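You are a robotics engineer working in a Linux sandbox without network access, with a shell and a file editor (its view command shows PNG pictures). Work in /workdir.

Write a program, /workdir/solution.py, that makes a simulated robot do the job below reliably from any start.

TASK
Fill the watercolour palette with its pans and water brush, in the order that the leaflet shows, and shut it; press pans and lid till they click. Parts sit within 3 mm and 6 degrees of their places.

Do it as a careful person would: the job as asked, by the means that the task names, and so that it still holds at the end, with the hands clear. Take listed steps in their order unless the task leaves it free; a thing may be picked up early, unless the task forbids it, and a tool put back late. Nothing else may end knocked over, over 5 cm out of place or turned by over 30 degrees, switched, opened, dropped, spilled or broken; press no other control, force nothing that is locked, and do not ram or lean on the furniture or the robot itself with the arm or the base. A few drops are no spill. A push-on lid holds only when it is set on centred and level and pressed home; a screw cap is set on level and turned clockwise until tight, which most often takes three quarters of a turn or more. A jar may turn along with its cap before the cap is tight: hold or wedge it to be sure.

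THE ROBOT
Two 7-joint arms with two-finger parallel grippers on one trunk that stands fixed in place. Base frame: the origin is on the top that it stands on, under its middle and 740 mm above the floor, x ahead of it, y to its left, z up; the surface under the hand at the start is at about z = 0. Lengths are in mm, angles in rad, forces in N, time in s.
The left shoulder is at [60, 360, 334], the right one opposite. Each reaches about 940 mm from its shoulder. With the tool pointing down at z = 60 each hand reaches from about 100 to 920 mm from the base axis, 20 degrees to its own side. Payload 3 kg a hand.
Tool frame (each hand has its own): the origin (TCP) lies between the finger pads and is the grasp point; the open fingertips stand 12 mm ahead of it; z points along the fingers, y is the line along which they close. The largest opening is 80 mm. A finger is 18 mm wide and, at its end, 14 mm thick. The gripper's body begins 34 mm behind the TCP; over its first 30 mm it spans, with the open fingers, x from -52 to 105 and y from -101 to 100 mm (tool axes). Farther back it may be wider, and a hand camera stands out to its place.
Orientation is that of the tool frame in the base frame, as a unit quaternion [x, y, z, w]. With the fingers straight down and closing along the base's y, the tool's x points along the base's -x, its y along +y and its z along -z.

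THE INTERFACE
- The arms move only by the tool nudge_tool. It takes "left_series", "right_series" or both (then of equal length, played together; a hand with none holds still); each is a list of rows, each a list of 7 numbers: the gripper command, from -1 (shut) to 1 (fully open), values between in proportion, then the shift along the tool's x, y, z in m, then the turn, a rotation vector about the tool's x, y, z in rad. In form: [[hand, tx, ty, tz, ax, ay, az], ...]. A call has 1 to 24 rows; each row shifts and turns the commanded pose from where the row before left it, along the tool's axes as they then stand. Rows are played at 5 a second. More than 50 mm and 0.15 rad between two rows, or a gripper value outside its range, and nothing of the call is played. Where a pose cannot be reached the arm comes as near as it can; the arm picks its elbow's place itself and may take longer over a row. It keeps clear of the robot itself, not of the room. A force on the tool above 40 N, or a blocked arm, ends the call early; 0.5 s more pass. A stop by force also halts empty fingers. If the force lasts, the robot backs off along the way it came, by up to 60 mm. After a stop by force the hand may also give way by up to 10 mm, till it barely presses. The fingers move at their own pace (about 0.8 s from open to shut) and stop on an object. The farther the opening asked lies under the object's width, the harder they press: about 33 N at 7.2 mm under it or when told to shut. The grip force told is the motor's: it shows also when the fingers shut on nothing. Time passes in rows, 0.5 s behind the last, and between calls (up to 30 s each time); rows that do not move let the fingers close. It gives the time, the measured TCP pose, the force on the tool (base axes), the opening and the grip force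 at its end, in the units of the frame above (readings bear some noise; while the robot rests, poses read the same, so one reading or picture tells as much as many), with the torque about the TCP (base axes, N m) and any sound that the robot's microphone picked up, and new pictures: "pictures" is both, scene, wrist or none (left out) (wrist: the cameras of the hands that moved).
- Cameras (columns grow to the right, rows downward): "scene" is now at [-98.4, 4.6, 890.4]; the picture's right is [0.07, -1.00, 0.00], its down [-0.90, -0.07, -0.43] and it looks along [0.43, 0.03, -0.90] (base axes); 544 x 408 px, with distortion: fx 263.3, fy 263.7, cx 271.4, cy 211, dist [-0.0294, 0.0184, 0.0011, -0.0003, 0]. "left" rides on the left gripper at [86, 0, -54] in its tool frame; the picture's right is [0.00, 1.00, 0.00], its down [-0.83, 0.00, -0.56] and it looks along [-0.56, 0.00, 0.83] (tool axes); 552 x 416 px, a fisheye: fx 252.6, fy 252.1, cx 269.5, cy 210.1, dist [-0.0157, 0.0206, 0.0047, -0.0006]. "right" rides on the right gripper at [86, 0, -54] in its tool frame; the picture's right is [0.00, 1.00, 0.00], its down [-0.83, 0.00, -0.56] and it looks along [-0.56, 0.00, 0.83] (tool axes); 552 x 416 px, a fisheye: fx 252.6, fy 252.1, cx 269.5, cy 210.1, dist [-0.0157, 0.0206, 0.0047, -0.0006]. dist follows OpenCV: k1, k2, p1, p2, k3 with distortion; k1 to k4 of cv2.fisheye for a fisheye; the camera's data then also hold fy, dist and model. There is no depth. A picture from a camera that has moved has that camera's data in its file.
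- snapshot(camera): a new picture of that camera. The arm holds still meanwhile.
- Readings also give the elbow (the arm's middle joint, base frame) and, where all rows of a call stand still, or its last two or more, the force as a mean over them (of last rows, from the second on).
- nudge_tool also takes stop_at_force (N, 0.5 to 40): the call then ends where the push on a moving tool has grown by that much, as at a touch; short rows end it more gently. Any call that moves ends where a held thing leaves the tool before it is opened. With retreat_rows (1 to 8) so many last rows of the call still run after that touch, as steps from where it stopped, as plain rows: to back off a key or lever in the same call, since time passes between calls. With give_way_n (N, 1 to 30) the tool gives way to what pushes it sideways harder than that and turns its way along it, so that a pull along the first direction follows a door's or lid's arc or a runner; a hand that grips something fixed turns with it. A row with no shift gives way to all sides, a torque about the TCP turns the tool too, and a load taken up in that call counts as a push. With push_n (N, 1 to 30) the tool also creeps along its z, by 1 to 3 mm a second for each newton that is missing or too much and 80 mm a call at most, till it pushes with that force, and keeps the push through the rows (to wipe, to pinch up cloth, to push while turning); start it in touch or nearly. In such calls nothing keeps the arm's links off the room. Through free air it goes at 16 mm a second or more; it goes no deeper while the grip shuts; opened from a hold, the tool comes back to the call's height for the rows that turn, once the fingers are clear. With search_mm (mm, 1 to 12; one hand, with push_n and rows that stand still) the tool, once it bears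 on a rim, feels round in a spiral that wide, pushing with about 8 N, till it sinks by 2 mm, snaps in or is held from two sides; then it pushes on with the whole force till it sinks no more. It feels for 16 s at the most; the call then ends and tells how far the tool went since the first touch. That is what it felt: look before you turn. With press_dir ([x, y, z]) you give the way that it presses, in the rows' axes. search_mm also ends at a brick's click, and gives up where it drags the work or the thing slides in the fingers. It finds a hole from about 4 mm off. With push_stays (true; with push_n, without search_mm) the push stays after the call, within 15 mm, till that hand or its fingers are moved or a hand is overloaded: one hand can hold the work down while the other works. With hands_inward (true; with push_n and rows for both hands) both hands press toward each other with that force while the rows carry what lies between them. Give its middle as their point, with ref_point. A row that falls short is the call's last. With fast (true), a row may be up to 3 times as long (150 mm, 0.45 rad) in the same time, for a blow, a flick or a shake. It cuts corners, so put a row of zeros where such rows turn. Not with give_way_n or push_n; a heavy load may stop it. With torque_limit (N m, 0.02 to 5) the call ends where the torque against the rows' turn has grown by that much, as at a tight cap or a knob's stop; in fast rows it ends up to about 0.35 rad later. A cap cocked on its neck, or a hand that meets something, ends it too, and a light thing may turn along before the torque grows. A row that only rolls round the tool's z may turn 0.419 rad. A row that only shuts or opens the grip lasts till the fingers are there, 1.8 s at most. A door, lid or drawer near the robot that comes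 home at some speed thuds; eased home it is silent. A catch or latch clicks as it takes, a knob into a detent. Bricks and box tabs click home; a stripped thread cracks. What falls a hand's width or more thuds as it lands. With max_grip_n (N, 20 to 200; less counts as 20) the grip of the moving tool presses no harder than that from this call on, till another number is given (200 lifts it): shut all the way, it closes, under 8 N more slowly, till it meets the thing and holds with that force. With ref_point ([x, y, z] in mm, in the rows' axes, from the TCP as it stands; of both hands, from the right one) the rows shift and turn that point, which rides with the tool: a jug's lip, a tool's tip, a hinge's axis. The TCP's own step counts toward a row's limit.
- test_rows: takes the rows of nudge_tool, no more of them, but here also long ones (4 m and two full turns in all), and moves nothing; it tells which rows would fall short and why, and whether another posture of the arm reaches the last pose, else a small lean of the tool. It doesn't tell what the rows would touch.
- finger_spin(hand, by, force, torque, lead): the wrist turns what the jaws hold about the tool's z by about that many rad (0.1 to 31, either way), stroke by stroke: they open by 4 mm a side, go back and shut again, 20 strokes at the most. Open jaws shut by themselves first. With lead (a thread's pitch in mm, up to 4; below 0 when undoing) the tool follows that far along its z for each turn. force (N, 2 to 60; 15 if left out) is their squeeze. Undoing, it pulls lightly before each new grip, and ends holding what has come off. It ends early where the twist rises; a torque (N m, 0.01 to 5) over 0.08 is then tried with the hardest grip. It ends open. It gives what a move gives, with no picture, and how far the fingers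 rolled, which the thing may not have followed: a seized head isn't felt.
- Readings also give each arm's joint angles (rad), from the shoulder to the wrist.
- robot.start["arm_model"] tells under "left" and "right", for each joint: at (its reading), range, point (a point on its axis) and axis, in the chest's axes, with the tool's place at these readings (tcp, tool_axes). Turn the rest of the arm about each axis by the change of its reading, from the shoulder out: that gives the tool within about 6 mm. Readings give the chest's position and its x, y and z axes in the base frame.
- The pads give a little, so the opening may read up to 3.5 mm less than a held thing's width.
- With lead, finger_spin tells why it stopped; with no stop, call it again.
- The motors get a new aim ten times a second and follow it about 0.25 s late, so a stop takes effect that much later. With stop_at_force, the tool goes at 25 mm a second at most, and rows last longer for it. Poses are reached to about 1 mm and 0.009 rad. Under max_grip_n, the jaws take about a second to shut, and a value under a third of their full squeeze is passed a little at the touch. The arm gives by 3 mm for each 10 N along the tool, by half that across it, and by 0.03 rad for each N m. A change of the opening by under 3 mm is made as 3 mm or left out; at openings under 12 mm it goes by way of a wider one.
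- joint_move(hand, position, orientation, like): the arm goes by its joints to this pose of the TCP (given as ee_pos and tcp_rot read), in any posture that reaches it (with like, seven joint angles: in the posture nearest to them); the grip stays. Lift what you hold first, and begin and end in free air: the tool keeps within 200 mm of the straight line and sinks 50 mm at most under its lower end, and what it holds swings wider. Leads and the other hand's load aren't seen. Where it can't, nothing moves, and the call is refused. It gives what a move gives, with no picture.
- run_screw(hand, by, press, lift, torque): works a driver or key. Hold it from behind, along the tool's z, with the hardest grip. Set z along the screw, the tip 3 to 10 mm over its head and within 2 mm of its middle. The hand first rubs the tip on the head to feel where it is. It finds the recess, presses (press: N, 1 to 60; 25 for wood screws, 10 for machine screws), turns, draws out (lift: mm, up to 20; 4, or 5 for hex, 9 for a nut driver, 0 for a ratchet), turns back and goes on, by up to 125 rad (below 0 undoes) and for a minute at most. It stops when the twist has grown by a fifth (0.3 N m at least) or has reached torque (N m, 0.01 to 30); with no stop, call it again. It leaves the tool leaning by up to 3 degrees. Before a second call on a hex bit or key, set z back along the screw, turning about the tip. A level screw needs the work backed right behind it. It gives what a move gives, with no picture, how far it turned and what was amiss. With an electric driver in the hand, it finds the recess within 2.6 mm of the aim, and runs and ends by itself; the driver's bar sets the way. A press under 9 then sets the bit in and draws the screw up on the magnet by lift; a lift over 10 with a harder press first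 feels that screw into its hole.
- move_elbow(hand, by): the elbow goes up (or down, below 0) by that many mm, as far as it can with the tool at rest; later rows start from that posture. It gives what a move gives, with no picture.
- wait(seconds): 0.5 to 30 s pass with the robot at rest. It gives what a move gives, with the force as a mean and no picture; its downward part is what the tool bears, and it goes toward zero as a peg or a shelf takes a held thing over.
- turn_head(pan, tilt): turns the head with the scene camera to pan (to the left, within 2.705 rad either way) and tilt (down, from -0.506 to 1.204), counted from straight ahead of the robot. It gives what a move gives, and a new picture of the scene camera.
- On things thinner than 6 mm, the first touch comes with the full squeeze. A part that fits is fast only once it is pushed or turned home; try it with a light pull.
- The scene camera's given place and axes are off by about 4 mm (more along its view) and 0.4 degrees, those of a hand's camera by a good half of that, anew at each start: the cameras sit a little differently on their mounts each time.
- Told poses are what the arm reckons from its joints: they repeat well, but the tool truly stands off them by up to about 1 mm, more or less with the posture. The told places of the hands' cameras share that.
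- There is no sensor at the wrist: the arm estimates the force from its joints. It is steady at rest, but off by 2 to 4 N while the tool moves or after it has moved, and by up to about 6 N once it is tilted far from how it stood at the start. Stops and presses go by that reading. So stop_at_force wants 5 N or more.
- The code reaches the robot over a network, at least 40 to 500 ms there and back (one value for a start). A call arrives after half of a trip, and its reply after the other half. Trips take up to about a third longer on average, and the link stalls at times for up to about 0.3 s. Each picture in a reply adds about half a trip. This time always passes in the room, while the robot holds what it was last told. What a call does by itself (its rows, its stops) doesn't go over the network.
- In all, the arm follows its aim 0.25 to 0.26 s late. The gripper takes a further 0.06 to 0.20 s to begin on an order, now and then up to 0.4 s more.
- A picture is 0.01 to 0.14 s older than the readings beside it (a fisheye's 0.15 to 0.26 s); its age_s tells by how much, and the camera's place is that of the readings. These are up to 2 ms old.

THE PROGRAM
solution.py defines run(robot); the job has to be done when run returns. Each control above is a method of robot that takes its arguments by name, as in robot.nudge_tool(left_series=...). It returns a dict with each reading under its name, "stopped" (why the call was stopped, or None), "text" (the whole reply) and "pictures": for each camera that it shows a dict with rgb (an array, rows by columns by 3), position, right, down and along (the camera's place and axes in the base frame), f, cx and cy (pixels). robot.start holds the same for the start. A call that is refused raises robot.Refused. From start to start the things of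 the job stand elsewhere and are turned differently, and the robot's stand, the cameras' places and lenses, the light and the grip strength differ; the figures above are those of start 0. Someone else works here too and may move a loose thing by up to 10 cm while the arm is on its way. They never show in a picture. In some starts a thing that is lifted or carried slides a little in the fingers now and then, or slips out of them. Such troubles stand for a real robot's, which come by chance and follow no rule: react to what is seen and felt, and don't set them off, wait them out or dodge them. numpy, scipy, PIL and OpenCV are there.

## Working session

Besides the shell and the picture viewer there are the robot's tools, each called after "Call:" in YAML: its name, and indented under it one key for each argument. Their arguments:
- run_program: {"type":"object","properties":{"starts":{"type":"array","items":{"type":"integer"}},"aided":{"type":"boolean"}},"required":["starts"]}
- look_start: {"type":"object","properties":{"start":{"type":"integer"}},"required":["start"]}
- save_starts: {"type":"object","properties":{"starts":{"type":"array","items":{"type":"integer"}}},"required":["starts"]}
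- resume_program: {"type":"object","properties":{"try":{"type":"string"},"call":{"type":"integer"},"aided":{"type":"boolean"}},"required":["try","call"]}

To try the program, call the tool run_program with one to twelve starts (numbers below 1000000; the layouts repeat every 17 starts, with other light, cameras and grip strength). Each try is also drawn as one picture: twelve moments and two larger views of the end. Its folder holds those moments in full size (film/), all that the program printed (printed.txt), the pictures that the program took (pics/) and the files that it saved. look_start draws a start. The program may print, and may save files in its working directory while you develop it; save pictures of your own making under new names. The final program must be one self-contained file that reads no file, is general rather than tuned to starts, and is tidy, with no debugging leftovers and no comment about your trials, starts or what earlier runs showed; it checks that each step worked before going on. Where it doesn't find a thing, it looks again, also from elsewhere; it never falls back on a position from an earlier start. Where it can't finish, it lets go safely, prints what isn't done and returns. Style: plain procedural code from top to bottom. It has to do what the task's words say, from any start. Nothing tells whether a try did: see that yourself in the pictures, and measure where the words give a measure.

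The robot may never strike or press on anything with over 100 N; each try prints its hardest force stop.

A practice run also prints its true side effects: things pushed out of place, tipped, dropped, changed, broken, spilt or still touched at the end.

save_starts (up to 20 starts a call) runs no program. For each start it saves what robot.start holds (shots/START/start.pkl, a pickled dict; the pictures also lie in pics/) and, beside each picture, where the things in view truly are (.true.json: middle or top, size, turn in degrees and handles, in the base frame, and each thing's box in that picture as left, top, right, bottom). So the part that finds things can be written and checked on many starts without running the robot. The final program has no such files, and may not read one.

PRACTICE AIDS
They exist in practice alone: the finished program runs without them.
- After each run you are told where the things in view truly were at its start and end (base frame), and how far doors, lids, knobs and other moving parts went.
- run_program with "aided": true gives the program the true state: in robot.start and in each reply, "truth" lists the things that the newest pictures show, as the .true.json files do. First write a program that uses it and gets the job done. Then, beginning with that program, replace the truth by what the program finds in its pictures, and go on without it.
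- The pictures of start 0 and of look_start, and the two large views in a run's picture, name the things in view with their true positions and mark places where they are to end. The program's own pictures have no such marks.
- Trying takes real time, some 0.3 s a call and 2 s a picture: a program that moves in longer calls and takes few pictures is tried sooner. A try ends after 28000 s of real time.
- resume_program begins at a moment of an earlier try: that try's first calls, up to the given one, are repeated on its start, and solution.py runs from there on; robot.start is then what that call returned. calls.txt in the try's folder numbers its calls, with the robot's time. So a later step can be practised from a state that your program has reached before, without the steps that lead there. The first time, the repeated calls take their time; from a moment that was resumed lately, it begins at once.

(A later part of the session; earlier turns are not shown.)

```bash
cd /workdir/dev; wc -l parts/*; cat parts/00_head.py parts/10_geo.py parts/50_move.py parts/60_plan.py
```

```text
   48 parts/00_head.py
   64 parts/10_geo.py
  164 parts/20_cam.py
  101 parts/30_models.py
  364 parts/40_find.py
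  214 parts/50_move.py
  163 parts/60_plan.py
  444 parts/70_steps.py
 1562 total
"""Fills a pocket watercolour palette in the order of its leaflet, lays the brush in and shuts the lid.

Lengths are in mm and angles in rad. A thing's frame has its origin in its middle, z up, and x along the
line on which the fingers close when they set it in place. A hand's pose is [x, y, z, tilt about x, tilt
about y, yaw], with all angles zero when the fingers point down and close along the base's y. A grip is
the frame of a held thing in the tool's frame. A step that goes wrong raises RuntimeError.
"""
from contextlib import suppress
from functools import lru_cache, partial
from itertools import islice, product
from types import SimpleNamespace

import cv2
import numpy as np
from scipy.optimize import minimize
from scipy.spatial.transform import Rotation

UP = np.array([0.0, 0.0, 1.0])
DOWN = np.diag([-1.0, 1.0, -1.0])

# The parts of the kit, and where they sit in the palette.
PAN, PAINT = np.array([30.0, 19.0, 12.0]), np.array([13.68, 8.2, 5.7])
BRUSH, COLLAR = np.array([12.0, 166.0, 12.0]), (-34.8, -17.3)
REST, REST_Y = np.array([26.0, 10.0, 17.0]), 38.0
LID, BOARD = np.array([60.0, 188.0, 20.0]), np.array([250.0, 460.0, 6.0])
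PALETTE, PALETTE_Z = np.array([60.0, 188.0, 10.0]), 11.0
PALETTE_STEPS = (((27.0, 91.0), 5.0), ((28.8, 93.7), 1.8), ((28.2, 93.7), -5.0))
WELL, WELL_X, WELL_YS, RIM = (30.7, 19.7), 7.8, 25.0 * np.arange(3, -4, -1), 4.0
TROUGH, TROUGH_X = (13.0, 171.6), -17.0
PANS = [f'pan {k + 1}' for k in range(len(WELL_YS))]
ORDER = PANS + ['brush', 'lid']
SIZES = {**dict.fromkeys(PANS, PAN), 'brush': BRUSH, 'lid': LID, 'palette': PALETTE}
HOMES = {**{name: (WELL_X, y, 7.0) for name, y in zip(PANS, WELL_YS)}, 'brush': (TROUGH_X, 0, 7.0), 'lid': (0, 0, 8.0)}

# Weights for red, green and blue that bring out the parts' colours.
GOLD, SLATE = np.array([0.74, 0.21, -0.95]), np.array([-0.9, 0.0, 0.9])
TEAL, GREY = np.array([-1.0, 0.4, 0.6]), np.ones(3) / 3

# Each arm has the middle of its yaw's range, a lane (x, least y, greatest y) along which it turns freely,
# and a posture in which it is parked.
RIGHT = SimpleNamespace(hand='right', side=-1, yaw=0.785, lane=(330, -150, 340), posture=[0.7, 0, 0, 1.9, 0, 1.2, 0.7])
LEFT = SimpleNamespace(hand='left', side=1, yaw=-0.785, lane=(385, -100, 800),
                       posture=[0, -0.5, -1.05, 2.55, -0.55, 0.95, -0.75])
SHOULDER, FOOT_RADIUS = np.array([60.0, 360.0, 334.0]), 99.0
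UPPER_ARM, FOREARM, WRIST_OFFSET, HAND_LENGTH = 326.6, 392.8, 88.0, 207.0
PAD = (8.75, 9.8, -5.0, 9.8)
CAMERA_PLACE, CAMERA_AXES = (86.0, 0.0, -54.0), np.array([[0, 1, 0], [-0.8269, 0, -0.5623], [-0.5623, 0, 0.8269]])
OPEN, TRAVEL_HEIGHT, LEANS = 80.0, 40.0, np.radians(np.arange(-22.5, 53, 7.5))


# ---------------------------------------------------------------- geometry

def turn(vector):
    return Rotation.from_rotvec(vector).as_matrix()


def frame(place=(0, 0, 0), axes=np.eye(3)):
    T = np.eye(4)
    T[:3, :3], T[:3, 3] = axes, place
    return T


def apply(T, points):
    return np.asarray(points, float) @ T[:3, :3].T + T[:3, 3]


def heading(T):
    return np.arctan2(T[1, 0], T[0, 0])


def level(x, y, z, yaw):
    return frame((x, y, z), turn([0, 0, yaw]))


def wrap(angle, near=0.0):
    return near + (angle - near + np.pi) % (2 * np.pi) - np.pi


def angle_between(a, b):
    return np.arctan2(np.linalg.norm(np.cross(a, b)), np.dot(a, b))


def tilt_to(up):
    """The shortest turn that takes the vertical to the given direction."""
    axis = np.array([-up[1], up[0], 0.0])
    return axis * angle_between(up, UP) / max(np.linalg.norm(axis), 1e-9)


def corners(size):
    return np.array(list(product((-0.5, 0.5), repeat=3))) * size


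def box_distance(points, T, size):
    d = np.abs(apply(np.linalg.inv(T), points)) - np.asarray(size) / 2
    return np.linalg.norm(np.maximum(d, 0), axis=-1) + np.minimum(d.max(axis=-1), 0)


def crosses(eye, points, low, high):
    """Which sight lines from the eye to the points pass through the box."""
    d = points - eye + 1e-9
    a, b = (np.asarray(low) - eye) / d, (np.asarray(high) - eye) / d
    enter, leave = np.minimum(a, b).max(axis=-1), np.maximum(a, b).min(axis=-1)
    return (enter < leave) & (enter < 1) & (leave > 0)


def hand_boxes(opening):
    """Fingers, body and camera as (low, high) corners in the tool frame."""
    h = opening / 2
    return [((-9, h, -8), (9, h + 14, 12)), ((-9, -h - 14, -8), (9, -h, 12)),
            ((-11, h + 4, -34), (11, h + 27, -8)), ((-11, -h - 27, -34), (11, -h - 4, -8)),
            ((-26, -92, -115), (26, 92, -34)), ((-10, -103, -115), (0, 103, -34)), ((-52, -16, -82), (-26, 16, -42)),
            ((-65, -65, -220), (65, 65, -115)), ((26, -15, -90), (110, 15, -44))]


# ---------------------------------------------------------------- moving the arms

def tool_frame(pose):
    return frame(pose[:3], turn([pose[3], pose[4], 0]) @ turn([0, 0, pose[5]]) @ DOWN)


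def middle_yaw(arm, place):
    return np.arctan2(place[1] - arm.side * SHOULDER[1], place[0] - SHOULDER[0]) + arm.yaw


def pose_for(arm, tool):
    tilt = tilt_to(-tool[:3, 2])
    yaw = heading(turn(-tilt) @ tool[:3, :3] @ DOWN)
    return np.r_[tool[:3, 3], tilt[:2], wrap(yaw, middle_yaw(arm, apply(tool, -HAND_LENGTH * UP)))]


def lifted(pose, height):
    return pose + [0, 0, height, 0, 0, 0]


def backed(pose, distance):
    return pose - np.r_[tool_frame(pose)[:3, 2] * distance, 0, 0, 0]


def strain(arm, tool):
    """0 where the arm reaches a tool frame with ease, 1 at the limits of its joints and infinite beyond them."""
    wrist = apply(tool, -HAND_LENGTH * UP)
    span = wrist - SHOULDER * [1, arm.side, 1]
    ahead = span @ tool[:3, 2]
    aside = np.sqrt(span @ span - ahead ** 2) - WRIST_OFFSET
    stretch = np.hypot(ahead, aside)
    margin = min(stretch - 230, 712 - stretch)
    if margin >= 0:
        bend = np.arctan2(aside, ahead) - np.arccos((FOREARM ** 2 + stretch ** 2 - UPPER_ARM ** 2) / (2 * FOREARM * stretch))
        margin = min(margin, 100 * (bend + 0.2), 60 * (2.75 - abs(pose_for(arm, tool)[5] - middle_yaw(arm, wrist))))
    return max(0.0, 1 - margin / 30) ** 2 if margin >= 0 else np.inf


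@lru_cache
def hand_points(opening):
    points = []
    for (low, high), step in zip(hand_boxes(opening), (7, 7, 9, 9, 12, 40, 12, 40, 12)):
        points += product(*[np.linspace(a, b, 2 + int((b - a) / step)) for a, b in zip(low[:2], high[:2])],
                          (low[2], high[2] - 10, high[2]))
    return np.array(points)


def loaded_points(job):
    """Points on the hand and on what it holds, in the tool's frame."""
    if not job.held:
        return hand_points(round(job.opening))
    return np.vstack([hand_points(round(width(job))), apply(job.grip, corners(SIZES[job.held]))])


def room(job, tool, points, boxes=()):
    """How far points of the tool stay from the table, the leaflet, the arms' feet and the boxes."""
    points = apply(tool, points)
    gaps = [points[:, 2].min() + 1.5,
            np.hypot(points[:, 0] - SHOULDER[0], np.abs(points[:, 1]) - SHOULDER[1]).min() - FOOT_RADIUS]
    if job.leaflet is not None:
        gaps.append(before_leaflet(job.leaflet, points).min() - 6)
    low = points[points[:, 2] < 60]
    return min(gaps + [box_distance(low, T, size).min() for T, size in boxes if len(low)])


def raised(pose, points, height=TRAVEL_HEIGHT):
    return lifted(pose, max(0, height - apply(tool_frame(pose), points)[:, 2].min()))


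def measured(job):
    """The tool's frame by the last reading, shifted to agree with the camera's place at the last picture."""
    hand = job.arm.hand
    return frame(job.reading[hand + '_ee_pos'] + job.drift, Rotation.from_quat(job.reading[hand + '_tcp_rot']).as_matrix())


def width(job):
    return job.reading[job.arm.hand + '_gripper_width']


def force(job):
    return np.array(job.reading[job.arm.hand + '_force'])


def poses_along(start, way, step, angle):
    poses = [start]
    for goal in way:
        change = goal - poses[-1]
        count = int(max(np.linalg.norm(change[:3]) / step, np.linalg.norm(change[3:]) / angle)) + 1
        poses += list(np.linspace(poses[-1], goal, count + 1)[1:])
    return poses


def rows_along(job, way, step, angle):
    frames = [tool_frame(pose) for pose in poses_along(job.pose, way, step, angle)]
    changes = [np.linalg.inv(a) @ b for a, b in zip(frames, frames[1:])]
    return np.array([[2 * job.opening / OPEN - 1, *T[:3, 3] / 1000, *Rotation.from_matrix(T[:3, :3]).as_rotvec()]
                     for T in changes]).tolist()


def move(job, way, **options):
    """Plays the way and notes a click. Raises if the arm was stopped, fell short or lost what it held."""
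    rows = rows_along(job, way, 30 if job.held else 45, 0.12)
    for first in range(0, len(rows), 24):
        job.reading = job.robot.nudge_tool(**{job.arm.hand + '_series': rows[first:first + 24]}, **options)
        job.clicked = 'snap' in job.reading['text'] or job.clicked and 'heard: pop' not in job.reading['text']
        stop = job.reading['stopped'] or 'the arm fell short' * ('out of reach' in job.reading['text'])
        if job.held and ('left the tool' in stop or width(job) < 0.7 * SIZES[job.held].min()):
            job.held, stop = None, 'it slipped out of the fingers'
        if stop:
            job.pose = pose_for(job.arm, measured(job))
            raise RuntimeError(stop)
    job.pose = way[-1]


def aim(job, pose, **options):
    """Moves to a pose nearby, making up for how far the hand stands off its last order."""
    move(job, [job.pose + pose - pose_for(job.arm, measured(job))], **options)


def set_fingers(job, opening):
    job.opening = opening
    move(job, [job.pose])


def reaches(job, way):
    with suppress(job.robot.Refused):
        rows = rows_along(job, way, 300, 0.8)
        return 'fall short' not in job.robot.test_rows(**{job.arm.hand + '_series': rows})['text']
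    return False


def route(job, goal, then=()):
    """A way to the goal that passes over all things, straight or by the arm's lane, along which the arm can
    go and then go on. None if there is none."""
    points, arm = loaded_points(job), job.arm
    ends = [raised(job.pose, points), raised(goal, points)]
    lane = []
    for pose in ends:
        place = (arm.lane[0], np.clip(pose[1], *arm.lane[1:]), pose[2])
        yaw = np.clip(pose[5], middle_yaw(arm, place) - 2.6, middle_yaw(arm, place) + 2.6)
        lane.append(raised(np.array([*place, 0, 0, yaw]), points))
    ways = [(way, [tool_frame(pose) for pose in poses_along(way[0], way[1:], 20, 0.15)])
            for way in (ends, [ends[0], *lane, ends[1]])]
    for way, tools in sorted(ways, key=lambda way: sum(strain(arm, T) == np.inf for T in way[1])):
        least = min(0, room(job, tools[0], points))
        if (all(room(job, T, points) >= least and apply(T, points)[:, 2].min() > TRAVEL_HEIGHT - 6 for T in tools)
                and reaches(job, [*way, goal, *then])):
            return [*way, goal]
    return None


def travel(job, goal):
    way = route(job, goal)
    if way is None:
        raise RuntimeError('there is no clear way for the arm')
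    move(job, way)


def take_over(job, arm):
    job.arm, job.views = arm, []
    job.pose = pose_for(arm, measured(job))


def photograph(job):
    """A picture from the working hand, taken once the arm has come to rest."""
    hand = job.arm.hand
    job.reading = job.robot.wait(seconds=0.6)
    view = develop(job.robot.snapshot(camera=hand)['pictures'][hand], width(job))
    job.drift = view['tool'][:3, 3] - job.reading[hand + '_ee_pos']
    return view


def look(job):
    """A picture from the working hand, with the camera where it truly sits."""
    view = photograph(job)
    job.view = moved_view(view, frame(view['tool'][:3, :3] @ job.mounts[job.arm.hand]))
    return job.view


def calibrate(job):
    """Measures how the camera sits on the hand, against one background after another till the fingers show well."""
    start = job.pose
    for tilt, yaw in product((0, -0.3, 0.3), (0, -0.4, 0.4)):
        move(job, [start + [0, 0, 0, 0, tilt, yaw]])
        error = mount_error(photograph(job))
        if error is not None:
            break
    job.mounts[job.arm.hand] = np.zeros(3) if error is None else error
    print('mount', job.arm.hand, error, tilt, yaw)  # dev


def park(job):
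    """Takes the empty hand up and aside, and straightens out the arm's posture there. The right hand stays
    near the board: drawn in towards its shoulder, it would swing its elbow out to the wall."""
    arm, job.opening = job.arm, OPEN
    place = [250, 720, 290] if arm is LEFT else [430, job.board[1, 3] - 320, 430]
    with suppress(RuntimeError):
        move(job, route(job, np.r_[place, 0, 0, 0]) or [lifted(job.pose, place[2] - job.pose[2])])
    with suppress(job.robot.Refused):
        if measured(job)[2, 3] > place[2] - 50:
            job.reading = job.robot.joint_move(hand=arm.hand, position=place, orientation=[0, 1, 0, 0], like=arm.posture)


def use_arm(job, arm, afresh=False):
    """Brings this arm in with its elbow well up, after parking the one that has worked so far."""
    if job.arm is not arm or afresh:
        park(job)
        take_over(job, arm)
    if job.reading[arm.hand + '_elbow'][2] < 420:
        job.reading = job.robot.move_elbow(hand=arm.hand, by=150)
    if arm.hand not in job.mounts:
        calibrate(job)


# ---------------------------------------------------------------- choosing grips and places

def obstacles(job, *but):
    """Frames and sizes of all that lies about, but for the named things."""
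    boxes = [(T, SIZES[name]) for name, T in job.places.items() if T is not None and name not in but]
    if 'palette' not in but and job.places['palette'] is not None:
        boxes += [(job.places['palette'] @ frame(HOMES[name]), SIZES[name]) for name in job.done]
    return boxes + job.rests + [(job.board, BOARD - 3 * UP)]


def grips(name, T):
    """Ways to take a thing, as (cost, tool frame, opening, grip). A lean above 0 lifts the camera."""
    R = T[:3, :3]
    upright = np.abs(R[2]).argmax() if name in PANS else 2
    up = R[:, upright] * np.sign(R[2, upright])
    if name in PANS:
        axes = [axis for axis in (0, 1) if axis != upright]
        options = product(axes, (0, 0.35, -0.35, 0.7, -0.7), (0,), (0,), (-0.8, -0.6, *LEANS, 1.1, 1.3),
                          ((1, 15), (4, 15), (1, 9), (4, 9), (-1.5, 9)))
    elif name == 'lid':
        options = product((0,), (0,), (0, 15, -15, 30, -30), (0,), LEANS[:7], ((1, 20), (1, 12)))
    else:
        options = product((0,), (0,), (0, 10, -10, 20, -20, 56, -56), (0, 0.17, -0.17, 0.3, -0.3), LEANS[:7],
                          ((3.5, 18), (3.5, 10)))
    for (axis, skew, shift, roll, lean, (depth, slack)), sign in product(options, (1, -1)):
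        rolled = turn(R[:, 1] * roll)
        closing, above = rolled @ turn(up * skew) @ R[:, axis] * sign, rolled @ up
        along = turn(closing * lean) @ -above
        place = (T[:3, 3] + R[:, 1] * shift + above * (12 * np.cos(lean) + 9 * abs(np.sin(lean)) - depth)
                 + 2 * np.sign(lean) * np.cross(closing, above))
        tool = frame(place, np.c_[np.cross(closing, along), closing, along])
        cost = (2 * abs(skew) + abs(shift) / 60 + abs(roll) + max(lean, -1.6 * lean) + angle_between(along, -UP)
                + 0.4 * (slack < 15) - 0.05 * depth)
        opening = min(OPEN, np.abs(closing @ rolled @ R) @ SIZES[name] + slack)
        yield cost, tool, round(opening), np.linalg.inv(tool) @ frame(T[:3, 3], rolled @ R)


def lies_square(job, name):
    """Whether a thing can go straight home: it lies level and, if it is the lid, lets the palette be seen."""
    T = job.places[name]
    ridge = apply(T, np.outer(np.linspace(-0.5, 0.5, 9), LID * [0, 1, 0]))
    hides = name == 'lid' and box_distance(ridge, job.places['palette'], PALETTE + 99 * UP).min() < LID[0] / 2 - 3
    return name == 'brush' or T[2, 2] > 0.997 and not hides


def fits_well(grip):
    """Whether a pan is held by its ends, near its middle, and so that the fingers stay off the palette."""
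    tool = np.linalg.inv(grip)
    tips = tool[2, 3] + 12 * tool[2, 2] - 9 * abs(tool[2, 0])
    return abs(tool[0, 1]) > 0.99 and tool[2, 0] > -0.08 and tool[2, 2] < -0.65 and -2.5 < tips < 3.5 and abs(tool[1, 3]) < 7


def seats(job, name):
    """The frames, in the palette's, in which a thing is at home, with their cost."""
    if name == 'brush':
        return [(2 * abs(roll), frame(HOMES[name], turn([0, 0, 0 if job.barrel_first else np.pi]) @ turn([0, roll, 0])))
                for roll in (0, 0.15, -0.15, 0.3, -0.3)]
    return [(0, frame(HOMES[name], turn([0, 0, yaw]))) for yaw in (0, np.pi)]


def home_pose(job, arm, name, grip, seat):
    """The pose that sets the held thing home; the brush is let go with the fingers just above the pans."""
    pose = pose_for(arm, job.places['palette'] @ seat @ np.linalg.inv(grip))
    return raised(pose, hand_points(18), job.places['palette'][2, 3] + 13.3) if name == 'brush' else pose


def ways_home(job, arm, name, grip):
    """(cost, pose, seat) for taking a thing home in this grip, best first. A pan is seen best with the hand
    leaning and the camera over the empty wells."""
    ways = []
    for cost, seat in seats(job, name) if name not in PANS or fits_well(grip) else ():
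        if strain(arm, job.places['palette'] @ seat @ np.linalg.inv(grip)) < 0.55:
            pose = home_pose(job, arm, name, grip, seat)
            tool = tool_frame(pose)
            gap = room(job, tool, hand_points(round(min(OPEN, SIZES[name][0] + 8))), obstacles(job, name, 'palette'))
            if name in PANS:
                cost += 4 * abs(tool[2, 0] - 0.5) + 2 * (tool[:3, 0] @ job.places['palette'][:3, 1] > 0)
            if gap > 1.5:
                ways.append((cost + 2 * strain(arm, tool) + 3 / gap, pose, seat))
    return sorted(ways, key=lambda way: way[0])


def best_ways_home(job, name):
    """(cost, arm, pose) for taking a thing home in the best grips that there are."""
    ways = [(cost + way[0] + 0.5 * (arm is LEFT), arm, way[1])
            for cost, _, _, grip in sorted(grips(name, np.eye(4)), key=lambda option: option[0])
            if grip[1, 0] > 0.9 or name == 'brush' for arm in (RIGHT, LEFT) for way in ways_home(job, arm, name, grip)]
    return sorted(ways, key=lambda way: way[0])[:12]


def rest_leans(grip):
    """(cost, lean) for setting a thing down so that it comes to lie upright or, failing that, on its side."""
    leans = []
    for lean in LEANS:
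        tip = angle_between(DOWN @ turn([0, lean, 0]) @ grip[:3, 2], UP)
        if tip < 0.72 or abs(tip - np.pi / 2) < 0.37:
            leans.append((2.3 + 0.5 * abs(lean) + (2 * tip if tip < 0.72 else 5 + 6 * abs(tip - np.pi / 2)), lean))
    return leans


def free_spots(job, name):
    """(cost, place) for spots on the board where a thing can lie in line with the palette, clear of the rest,
    and be taken home from."""
    outline = np.array(list(product((-0.5, 0, 0.5), np.linspace(-0.5, 0.5, 9), (0,)))) * SIZES[name]
    boxes, ways, home = obstacles(job, name), best_ways_home(job, name), apply(job.places['palette'], HOMES[name])
    for x, y in product(np.arange(-80, 70, 20), np.arange(-200, 201, 20)):
        spot = apply(job.board, (x, y, (BOARD[2] + SIZES[name][2]) / 2))
        points = apply(level(*spot, heading(job.places['palette'])), outline)
        gap = min(box_distance(points, T, size).min() for T, size in boxes[:-1])
        if gap > 15 and box_distance(points, job.board, [*BOARD[:2], 100]).max() < -8:
            tools = ((cost, arm, frame(spot - home + UP) @ tool_frame(pose)) for cost, arm, pose in ways)
            onward = next((cost + strain(arm, tool) for cost, arm, tool in tools if strain(arm, tool) < 0.7
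                           and room(job, tool, hand_points(round(SIZES[name][0] + 15)), boxes) > 3), 20)
            again = np.linalg.norm(spot - job.source[:3, 3]) < 30
            barred = any(np.linalg.norm(spot[:2] - other[:2]) < 70 for other in job.barred)
            yield onward + again + 10 * barred + max(0, 2 - gap / 25) + np.linalg.norm(spot - home) / 500, spot


def ways_down(job):
    """Poses for setting the held thing down where it can be taken afresh, best first; last, where it came from."""
    name, arm, points, palette, ways = job.held, job.arm, loaded_points(job), job.places['palette'], []
    spots = list(free_spots(job, name)) if name != 'brush' and palette is not None else []
    for (onward, spot), (cost, lean), quarter in product(spots, sorted(rest_leans(job.grip))[:4], range(4)):
        R = turn([0, 0, heading(palette) + quarter * np.pi / 2]) @ DOWN @ turn([0, lean, 0])
        tool = frame(np.r_[(spot - R @ job.grip[:3, 3])[:2], BOARD[2] + 1 - (points @ R[2]).min()], R)
        crosswise = abs((R @ job.grip[:3, 0]) @ palette[:3, 1])
        if (name in PANS or crosswise < 0.2) and strain(arm, tool) < np.inf:
            pose = pose_for(arm, tool)
            ways.append((cost + onward + strain(arm, tool) + 0.5 * crosswise + 0.03 * abs(pose[5] - job.pose[5]), pose))
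    boxes, opened = obstacles(job, name), hand_points(round(min(OPEN, width(job) + 9)))
    poses = (pose for _, pose in sorted(ways, key=lambda way: way[0]) if room(job, tool_frame(pose), opened, boxes) > 2)
    return [*islice(poses, 25), lifted(pose_for(arm, job.source @ np.linalg.inv(job.grip)), 0.5)]


def pick_plans(job, name):
    """(cost, arm, pose, opening, grip, home pose or None) for the best ways to take a thing."""
    options, afresh = [], min((way[0] for way in best_ways_home(job, name)), default=0) + job.regrips
    for cost, tool, opening, grip in grips(name, job.places[name]):
        down = afresh + min(rest_leans(grip), default=(np.inf,))[0] if name != 'brush' else np.inf
        for arm in (RIGHT, LEFT):
            total = cost + strain(arm, tool) + 0.5 * (arm is LEFT)
            if total < np.inf and strain(arm, tool @ frame((0, 0, -65))) < np.inf:
                ways = ways_home(job, arm, name, grip) if lies_square(job, name) else []
                onward, home = min([(down, None)] + [way[:2] for way in ways], key=lambda way: way[0])
                total += onward + 0.5 * sum(angle_between(tool[:3, 1], other) < 0.2 for other in job.tried)
                options += [(total, arm, tool, opening, grip, home)] * bool(total < np.inf)
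    boxes, plans = obstacles(job, name), []
    for cost, arm, tool, opening, grip, home in sorted(options, key=lambda option: option[0]):
        if sum(plan[1] is arm for plan in plans) < 50 and room(job, tool, hand_points(opening), boxes) > 2:
            gap = min(room(job, tool @ frame((0, 0, -back)), hand_points(opening), boxes) for back in (10, 25, 65))
            plans += [(cost, arm, pose_for(arm, tool), opening, grip, home)] * bool(gap > 2)
    return plans


def hindrance(job, name):
    """The lid or a pan that leaves the fingers no room at this thing or at its home. None if there is none."""
    for other in [None] + [other for other in ('lid', *PANS) if other != name and job.places.get(other) is not None]:
        without = SimpleNamespace(**dict(vars(job), places={**job.places, other: None}))
        if best_ways_home(without, name) and pick_plans(without, name):
            return other
    return None
```

```bash
cd /workdir/dev; sed -n 1,420p parts/70_steps.py
```

```text
# ---------------------------------------------------------------- looking round

def missing(job):
    return [name for name, T in job.places.items() if T is None]


def survey(job):
    """Looks over the table and at the leaflet from above the near edge, and finds what shows from there."""
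    use_arm(job, RIGHT, afresh=True)
    views = []
    for y in (0, 170, 340):
        if job.board is None or y > job.board[1, 3] - 300:
            travel(job, np.array([300.0, y, 220, 0, 0, 0]))
            views.append(look(job))
    if job.board is None:
        job.board = find_board(job, views)
    if job.hues is None:
        job.leaflet, job.hues, job.barrel_first = study_leaflet(job, views)
    for name, before in list(job.places.items()):
        if refit(job, views, name) and name == 'palette':
            job.places[name] = before
    return views


def study_leaflet(job, views):
    """Faces the leaflet from one place after another till two pictures agree on what it asks for."""
    views = list(views)
    for (x, tilt), y in product(((350, -0.5), (380, -0.35)), (-120, -180, -70, -150, -10, -240)):
        way = route(job, np.array([x, job.board[1, 3] + y, 180, 0, tilt, 0]))
        if way is None:
            continue
        move(job, way)
        views.append(look(job))
        leaflet = find_leaflet(views[:3] + views[3:][-1:])
        readings = [read_leaflet(view, leaflet) for view in views] if leaflet is not None else []
        readings = [reading for reading in readings if reading is not None]
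        for (hues, barrel), (other_hues, other_barrel) in zip(readings, readings[1:]):
            if barrel == other_barrel and np.abs(wrap(hues - other_hues)).max() < 0.12:
                print('leaflet', len(views), brief(leaflet), np.degrees(hues).round(), barrel)  # dev
                return find_leaflet(views), dict(zip(PANS, hues + wrap(other_hues - hues) / 2)), barrel
    raise RuntimeError('the leaflet could not be read')


def search(job, wanted, near=None):
    """Surveys the table, then goes to where the camera sees most of the places and sides not seen yet, first of
    all near the given spot, till the wanted things show."""
    views, frames, weights = job.views + survey(job), [], []
    for x, y in product(np.arange(-180, 181, 40), np.arange(-280, 281, 40)):
        outside = np.array([abs(x), abs(y)]) - BOARD[:2] / 2
        frames.append(job.board @ frame((x, y, 9)))
        weights.append(1 if outside.max() < 30 else 0.2)
        for yaw in np.arange(4) * np.pi / 2:
            frames.append(job.board @ frame((x, y, 9), turn([0, 0, yaw]) @ turn([0, np.pi / 2, 0])))
            fell_off = 0 < outside.max() < 30 and (outside > 0) * np.sign([x, y]) @ [np.cos(yaw), np.sin(yaw)] > 0.5
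            weights.append(2 if fell_off else 0.1 * (outside.max() < 30))
    frames, weights = np.array(frames), np.array(weights)
    if near is not None:
        weights *= 1 + 30 * np.exp(-((frames[:, :2, 3] - near) ** 2).sum(axis=1) / 70 ** 2)
    for view in views:
        weights[paint_area(view, frames) > 150] *= 0.05
    lookouts = []
    for x, y, yaw in product(np.arange(-200, 161, 60), np.arange(-300, 301, 75), np.arange(8) * np.pi / 4):
        tool = frame(apply(job.board, (x, y, 125)), turn([0, 0, yaw]) @ DOWN)
        if room(job, tool, hand_points(OPEN)) > 15:
            view = dict(moved_view(job.view, tool @ np.linalg.inv(job.view['tool'])), tool=tool, opening=OPEN)
            lookouts += [(arm, tool, paint_area(view, frames) > 150) for arm in (RIGHT, LEFT) if strain(arm, tool) < 0.3]
    for _ in range(30):
        if not set(wanted) & set(missing(job)):
            return
        gains = [weights[seen].sum() * (1 if arm is job.arm else 0.6) for arm, _, seen in lookouts]
        arm, tool, seen = lookouts.pop(int(np.argmax(gains)))
        use_arm(job, arm)
        job.opening = OPEN
        way = route(job, pose_for(arm, tool))
        print('lookout', arm.hand, np.round(pose_for(arm, tool), 1), round(max(gains), 1), way is not None)  # dev
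        if way is not None:
            move(job, way)
            weights[seen] *= 0.15
            views.append(look(job))
            for name in missing(job):
                refit(job, views[-1 if name in PANS else -3:], name)
            for name in [name for name in missing(job) if name in PANS and name in wanted][:1]:
                job.places[name] = find_bare_pan(job, views, name)


# ---------------------------------------------------------------- handling things

def approach(job, name):
    """Chooses arm and grip, and brings the open hand over the thing. Returns the grip."""
    def alike(a, b):
        return b is not None and np.abs((a - b) / [3, 3, 9, 0.05, 0.05, 0.05]).max() < 1

    plans = pick_plans(job, name)
    while plans:
        cost, arm, pose, opening, grip, home = min(plans, key=lambda plan: plan[0] + 0.5 * (plan[1] is not job.arm))
        use_arm(job, arm)
        job.opening = opening
        if not route(job, backed(pose, 65), [pose]):
            plans = [plan for plan in plans if plan[1] is not arm or not alike(pose, plan[2])]
        elif home is not None and not can_reach_home(job, home):
            plans = [plan for plan in plans if plan[1] is not arm or not alike(home, plan[5])]
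        else:
            print('plan', name, arm.hand, round(cost, 2), np.round(pose, 2), opening, None if home is None else np.round(home, 2))  # dev
            if name == 'lid' and home is not None:
                travel(job, lifted(home, 30))
                if not refit(job, [look(job)], 'palette'):
                    raise RuntimeError('the palette has been moved')
            job.tried.append(tool_frame(pose)[:3, 1])
            travel(job, backed(pose, 65))
            return grip
    raise RuntimeError(f'there is no way to take {name}')


def can_reach_home(job, pose):
    """Whether the arm reaches a pose at the palette, with some room to spare towards its feet."""
    return route(job, lifted(pose, 30), [pose, pose - [3, 0, 0, 0, 0, 0]]) is not None


def pick_up(job, name):
    """Takes a thing and lifts it. False if it no longer lay as it had been seen, and nothing was touched.
    A pan that turns its paint away may not show on the white table: once found a second time, it is felt for."""
    grip, views = approach(job, name), []
    roll = np.linalg.inv(job.places[name]) @ tool_frame(job.pose) @ frame((0, 0, 65)) @ grip
    for back in (25, 0):
        before = job.places[name]
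        views.append(look(job))
        unmoved = refit(job, views, name)
        job.views = (job.views[-3:] if unmoved else []) + views[-1:]
        if unmoved and len(job.views) > len(views):
            unmoved = refit(job, job.views, name)
        averted = name in PANS and paint_area(views[-1], before[None])[0] < 60
        if averted and job.places[name] is None and len(job.tried) > 1:
            job.places[name] = before
        elif not unmoved:
            return False
        tool = job.places[name] @ roll @ np.linalg.inv(grip)
        pose = pose_for(job.arm, tool)
        if (np.abs(pose[3:] - job.pose[3:]).max() > 0.3 or strain(job.arm, tool) == np.inf
                or room(job, tool, hand_points(job.opening), obstacles(job, name)) < 0.5):
            return False
        aim(job, backed(pose, back), **({} if back else {'stop_at_force': 12}))
    job.views = []
    set_fingers(job, 0)
    if width(job) < 0.7 * SIZES[name].min():
        raise RuntimeError(f'the fingers missed {name}')
    job.held, job.source, job.clicked = name, job.places[name] @ roll, False
    job.grip = np.linalg.inv(measured(job)) @ job.source
    job.grip[1, 3] = 0
    squared = abs(grip[1, 0]) > 0.99 and abs(width(job) + 1 - SIZES[name][0]) < 1.5
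    if squared:
        job.grip[:3, :3] = turn(np.cross(job.grip[:3, 0] * np.sign(job.grip[1, 0]), [0, 1, 0])) @ job.grip[:3, :3]
    job.sure = name == 'brush' or squared and lies_square(job, name)
    print('   held', name, width(job), job.sure, brief(np.linalg.inv(job.grip)))  # dev
    job.places[name] = None
    lift_hand(job)
    return True


def lift_hand(job, height=TRAVEL_HEIGHT):
    move(job, [lifted(job.pose, 8), raised(lifted(job.pose, 8), loaded_points(job), height)])


def let_go(job, slack=9):
    """Opens the fingers a little where they are, and lifts the hand clear."""
    job.held = None
    set_fingers(job, min(OPEN, width(job) + slack))
    lift_hand(job, TRAVEL_HEIGHT + 15)


def put_down(job):
    """Sets the held thing down where it can be taken afresh. A spot where it meets something stays barred."""
    name = job.held
    for pose in ways_down(job):
        way = route(job, raised(pose, loaded_points(job)), [pose])
        if way is not None:
            print('down', name, np.round(pose, 2))  # dev
            move(job, way)
            job.barred.append(apply(tool_frame(pose), job.grip[:3, 3]))
            move(job, [lifted(pose, 9)], stop_at_force=15)
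            job.barred.pop()
            with suppress(RuntimeError):
                aim(job, pose, stop_at_force=8)
            T = measured(job) @ job.grip
            let_go(job)
            axis = 2 if T[2, 2] > 0.7 else np.abs(T[2, :3]).argmax()
            job.places[name] = frame(T[:3, 3], turn(-tilt_to(T[:3, axis] * np.sign(T[2, axis]))) @ T[:3, :3])
            refit(job, [look(job)], name)
            return
    raise RuntimeError(f'there is no place to set {name} down')


def watch(job, height=None):
    """Measures the palette and the held thing in one picture. Like the thing, its home is taken to lie on its
    line of sight at the height that is known, so that the camera's errors cancel."""
    view, home = look(job), frame(HOMES[job.held])
    fit_grip(job, view, height)
    if job.held != 'lid':
        if not refit(job, [view], 'palette'):
            raise RuntimeError('the palette has been moved')
        seen = job.places['palette'] @ home
        job.places['palette'] = along_sight(seen, view['eye'], PALETTE_Z + home[2, 3] - seen[2, 3]) @ np.linalg.inv(home)


def press(job):
    """Pushes down, a third harder each time, till something clicks or the force is firm; then eases off.
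    The hand gives way to the side meanwhile, so as not to drag the palette."""
    start, first = job.pose, force(job)
    with suppress(RuntimeError):
        for _ in range(16):
            if job.clicked or force(job)[2] > 28:
                break
            depth = max(1.2, (measured(job)[2, 3] - job.pose[2]) / 3)
            move(job, [job.pose + np.r_[0.12 * (force(job) - first)[:2], -depth, 0, 0, 0]])
            print('   press', job.reading[job.arm.hand + '_ee_pos'], force(job), job.clicked)  # dev
        move(job, [0.3 * job.pose + 0.7 * np.r_[start[:2], measured(job)[2, 3], start[3:]]])


def sink_in(job, seat):
    """Lowers the pan, and feels about till it sinks past the rim of its well."""
    name = job.held
    offsets = [(0, 0, 0), (0, 0, 0), (0, 1, 0), (0, -1, 0), (0.8, 0, 0), (-0.8, 0, 0), (0, 0, 0.012), (0, 0, -0.012),
               (0, 2, 0), (0, -2, 0), *product((1.1, -1.1), (1.1, -1.1), (0,))]
    for x, y, yaw in offsets:
        pose = home_pose(job, job.arm, name, job.grip, seat @ level(x, y, 0, yaw))
        for gap in (RIM + 3.5, RIM + 1.8, RIM - 3.3):
            aim(job, lifted(pose, gap))
        gap = measured(job)[2, 3] - pose[2]
        print('   sink', (x, y, yaw), np.round(pose_for(job.arm, measured(job)) - pose, 3), job.reading[job.arm.hand + '_force'])  # dev
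        if job.clicked or gap < RIM - 1.1:
            return
        watch(job, PALETTE_Z + HOMES[name][2] + RIM)
        move(job, [lifted(job.pose, gap - RIM + 9)])
        if not fits_well(job.grip):
            break
    raise RuntimeError(f'{name} did not sink into its well')


def hook_on(job, seat):
    """Lowers the lid aslant, with one corner beyond the palette's. Its end wall, and then its side wall, each
    nudge the palette into line before the opposite wall comes down."""
    ways = []
    for x, y in product((1, -1), repeat=2):
        corner = LID / 2 * [x, y, -1]
        steps = (((2.5, 3.2, 11), 1, 1), ((2.5, 3.2, 1), 1, 1), ((2.5, -2, 1), 1, 1), ((2.5, -2.4, 2), 0, 1),
                 ((-1.9, -2.2, 2), 0, 1), ((-2.2, -2, 2), 0, 0))
        slants = [frame(corner + np.multiply(shift, (x, y, 1)), turn([-0.045 * y * pitch, 0.11 * x * roll, 0]))
                  for shift, pitch, roll in steps]
        ways.append([home_pose(job, job.arm, 'lid', job.grip, seat @ T @ frame(-corner)) for T in slants])
    for way in sorted(ways, key=lambda way: max(strain(job.arm, tool_frame(pose)) for pose in way)):
        if reaches(job, way):
            for pose in way[:1] + way:
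                aim(job, pose)
                print('   hook', np.round(pose - way[-1], 2), np.round(pose_for(job.arm, measured(job)) - pose, 3), force(job))  # dev
            job.places['palette'][:2, 3] = (measured(job) @ job.grip)[:2, 3]
            return
    raise RuntimeError('the arm cannot set the lid on')


def take_home(job):
    """Carries the held thing to the palette and leaves it there. False if this grip or arm won't do."""
    name = job.held
    if not (job.sure and ways_home(job, job.arm, name, job.grip)):
        return False
    fit_grip(job, look(job))
    for _, pose, seat in ways_home(job, job.arm, name, job.grip):
        way = route(job, raised(pose, loaded_points(job)), [pose])
        if way is not None:
            break
    else:
        return False
    move(job, way)
    for gap in {'brush': (12, 2, 0), 'lid': (21, 15)}.get(name, (10, 7)):
        watch(job)
        if name in PANS and not fits_well(job.grip):
            return False
        aim(job, lifted(home_pose(job, job.arm, name, job.grip, seat), gap), stop_at_force=15)
    if name != 'brush':
        (hook_on if name == 'lid' else sink_in)(job, seat)
        press(job)
    let_go(job, 7 if name == 'brush' else 9)
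    job.places[name] = job.places['palette'] @ level(*HOMES[name], heading(seat))
    return True


def misfit(job, name):
    """A thing's frame in that of its home."""
    return np.linalg.inv(job.places['palette'] @ frame(HOMES[name])) @ job.places[name]


def lies_home(job, name):
    """Whether a thing lies over its place. The brush may still have to be drawn along its trough."""
    T = misfit(job, name)
    along = T[0, 0] * (1 if job.barrel_first else -1) if name == 'brush' else abs(T[0, 0])
    return (np.abs(T[:3, 3]) < (3, 25 if name == 'brush' else 3, 5.5)).all() and along > 0.997 and T[2, 2] > 0.97


def inspect(job, name, pose):
    """Looks from above a home pose whether a thing lies over its place."""
    job.opening = OPEN
    travel(job, lifted(pose, 35))
    views = [look(job)]
    return (name == 'lid' or refit(job, views, 'palette')) and refit(job, views, name) and lies_home(job, name)


def tips_on(job, name, pose):
    """The pose, turned like the given one, in which the shut fingertips touch the top of a thing at home."""
    fingers = hand_points(0) @ tool_frame(pose)[:3, :3].T
    tips = fingers[fingers[:, 2] < fingers[:, 2].min() + 0.5].mean(axis=0)
    return np.r_[apply(job.places['palette'], HOMES[name] + SIZES[name] * UP / 2) - tips, pose[3:]]


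def touch(job, pose, depth):
    """Aims the shut fingertips so far below a pose, and tells how far above it they come to stand."""
    set_fingers(job, 0)
    aim(job, lifted(pose, 9))
    with suppress(RuntimeError):
        aim(job, lifted(pose, -depth), stop_at_force=15)
    print('   fingertips', measured(job)[2, 3] - pose[2], force(job))  # dev
    return measured(job)[2, 3] - pose[2]


def draw_brush(job, distance):
    """Draws the brush along its trough, under a light push of the fingertips' edge."""
    palette, boxes = job.places['palette'], obstacles(job, 'brush', 'palette')
    for lean, yaw in product((0.3, -0.3, 0.6, -0.6), (0, np.pi)):
        tool = palette @ frame(HOMES['brush'], turn([0, lean, 0]) @ turn([0, 0, yaw]) @ DOWN)
        pose, step = tips_on(job, 'brush', pose_for(job.arm, tool)), np.r_[distance * palette[:3, 1], 0, 0, 0]
        if (strain(job.arm, tool_frame(pose)) < 0.7 and room(job, tool_frame(pose), hand_points(0), boxes) > 5
                and route(job, lifted(pose, 25), [lifted(pose, -3), lifted(pose, -3) + step])):
            job.opening = 0
            travel(job, lifted(pose, 25))
            touch(job, pose, 2.2)
            move(job, [job.pose + step])
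            print('   drew', distance, np.round(pose, 2), force(job))  # dev
            lift_hand(job)
            return
    raise RuntimeError('the fingertips cannot reach the brush')


def centre_brush(job, pose):
    """Brings the brush to the middle of its trough, looking from above its home pose. True once it lies there."""
    for leeway in (1.8, 1.8, 2.2, 2.6, 2.8):
        stray = misfit(job, 'brush')[1, 3]
        if abs(stray) < leeway:
            return True
        draw_brush(job, -stray)
        if not inspect(job, 'brush', pose):
            break
    return False


def settle(job, name):
    """Looks whether a thing lies in its place. A pan or the lid that has not clicked is pressed with the
    fingertips, and is home if it then clicks or already lies as deep as it goes."""
    for _, arm, pose in sorted(best_ways_home(job, name), key=lambda way: way[1] is not job.arm):
        use_arm(job, arm)
        job.opening = OPEN
        if route(job, lifted(pose, 35), [] if job.clicked else [pose]):
            break
    else:
        raise RuntimeError(f'the hand cannot reach the place of {name}')
    if not inspect(job, name, pose):
        return False
    print('   sits', name, brief(misfit(job, name)))  # dev
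    if name == 'brush':
        return centre_brush(job, pose)
    if job.clicked:
        return True
    gap = touch(job, tips_on(job, name, pose), 1.5)
    if gap < 2.8:
        press(job)
    lift_hand(job)
    return job.clicked or abs(gap) < 1


def lower(job):
    """Lowers the held thing where it is, till it touches."""
    move(job, [lifted(job.pose, -apply(measured(job), loaded_points(job))[:, 2].min())], stop_at_force=8)


def recover(job):
    """After a mishap: sets down what the hand still holds, unless that has clicked home, and lifts the hand."""
    for step in (lift_hand, put_down, put_down, lower):
        with suppress(RuntimeError):
            if job.held and not job.clicked:
                step(job)
    with suppress(RuntimeError):
        let_go(job)


def bring_home(job, name):
    """Takes one thing to its place, by way of the board where it needs another grip or arm."""
    job.tried, job.barred, job.regrips, job.clicked, unsettled = [], [], 0, False, False
    for _ in range(24):
        thing = name
        try:
            if {name, 'palette'} & set(missing(job)):
                search(job, [name, 'palette'], job.pose[:2])
            if {name, 'palette'} & set(missing(job)):
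                break
            if lies_home(job, name) and not unsettled:
                unsettled = not settle(job, name)
                if unsettled:
                    continue
                del job.places[name]
                job.done.append(name)
                print('DONE', name, job.reading['t'])  # dev
                return
            thing, unsettled = hindrance(job, name) or name, False
            if pick_up(job, thing) and (thing != name or not take_home(job)):
                put_down(job)
                job.tried, job.regrips = [], job.regrips + 1
        except (RuntimeError, job.robot.Refused) as trouble:
            print(f'{thing}: {trouble}; looking again')
            recover(job)
            job.places[thing] = job.places[name] = None
    raise RuntimeError(f'{name} could not be brought home')
```

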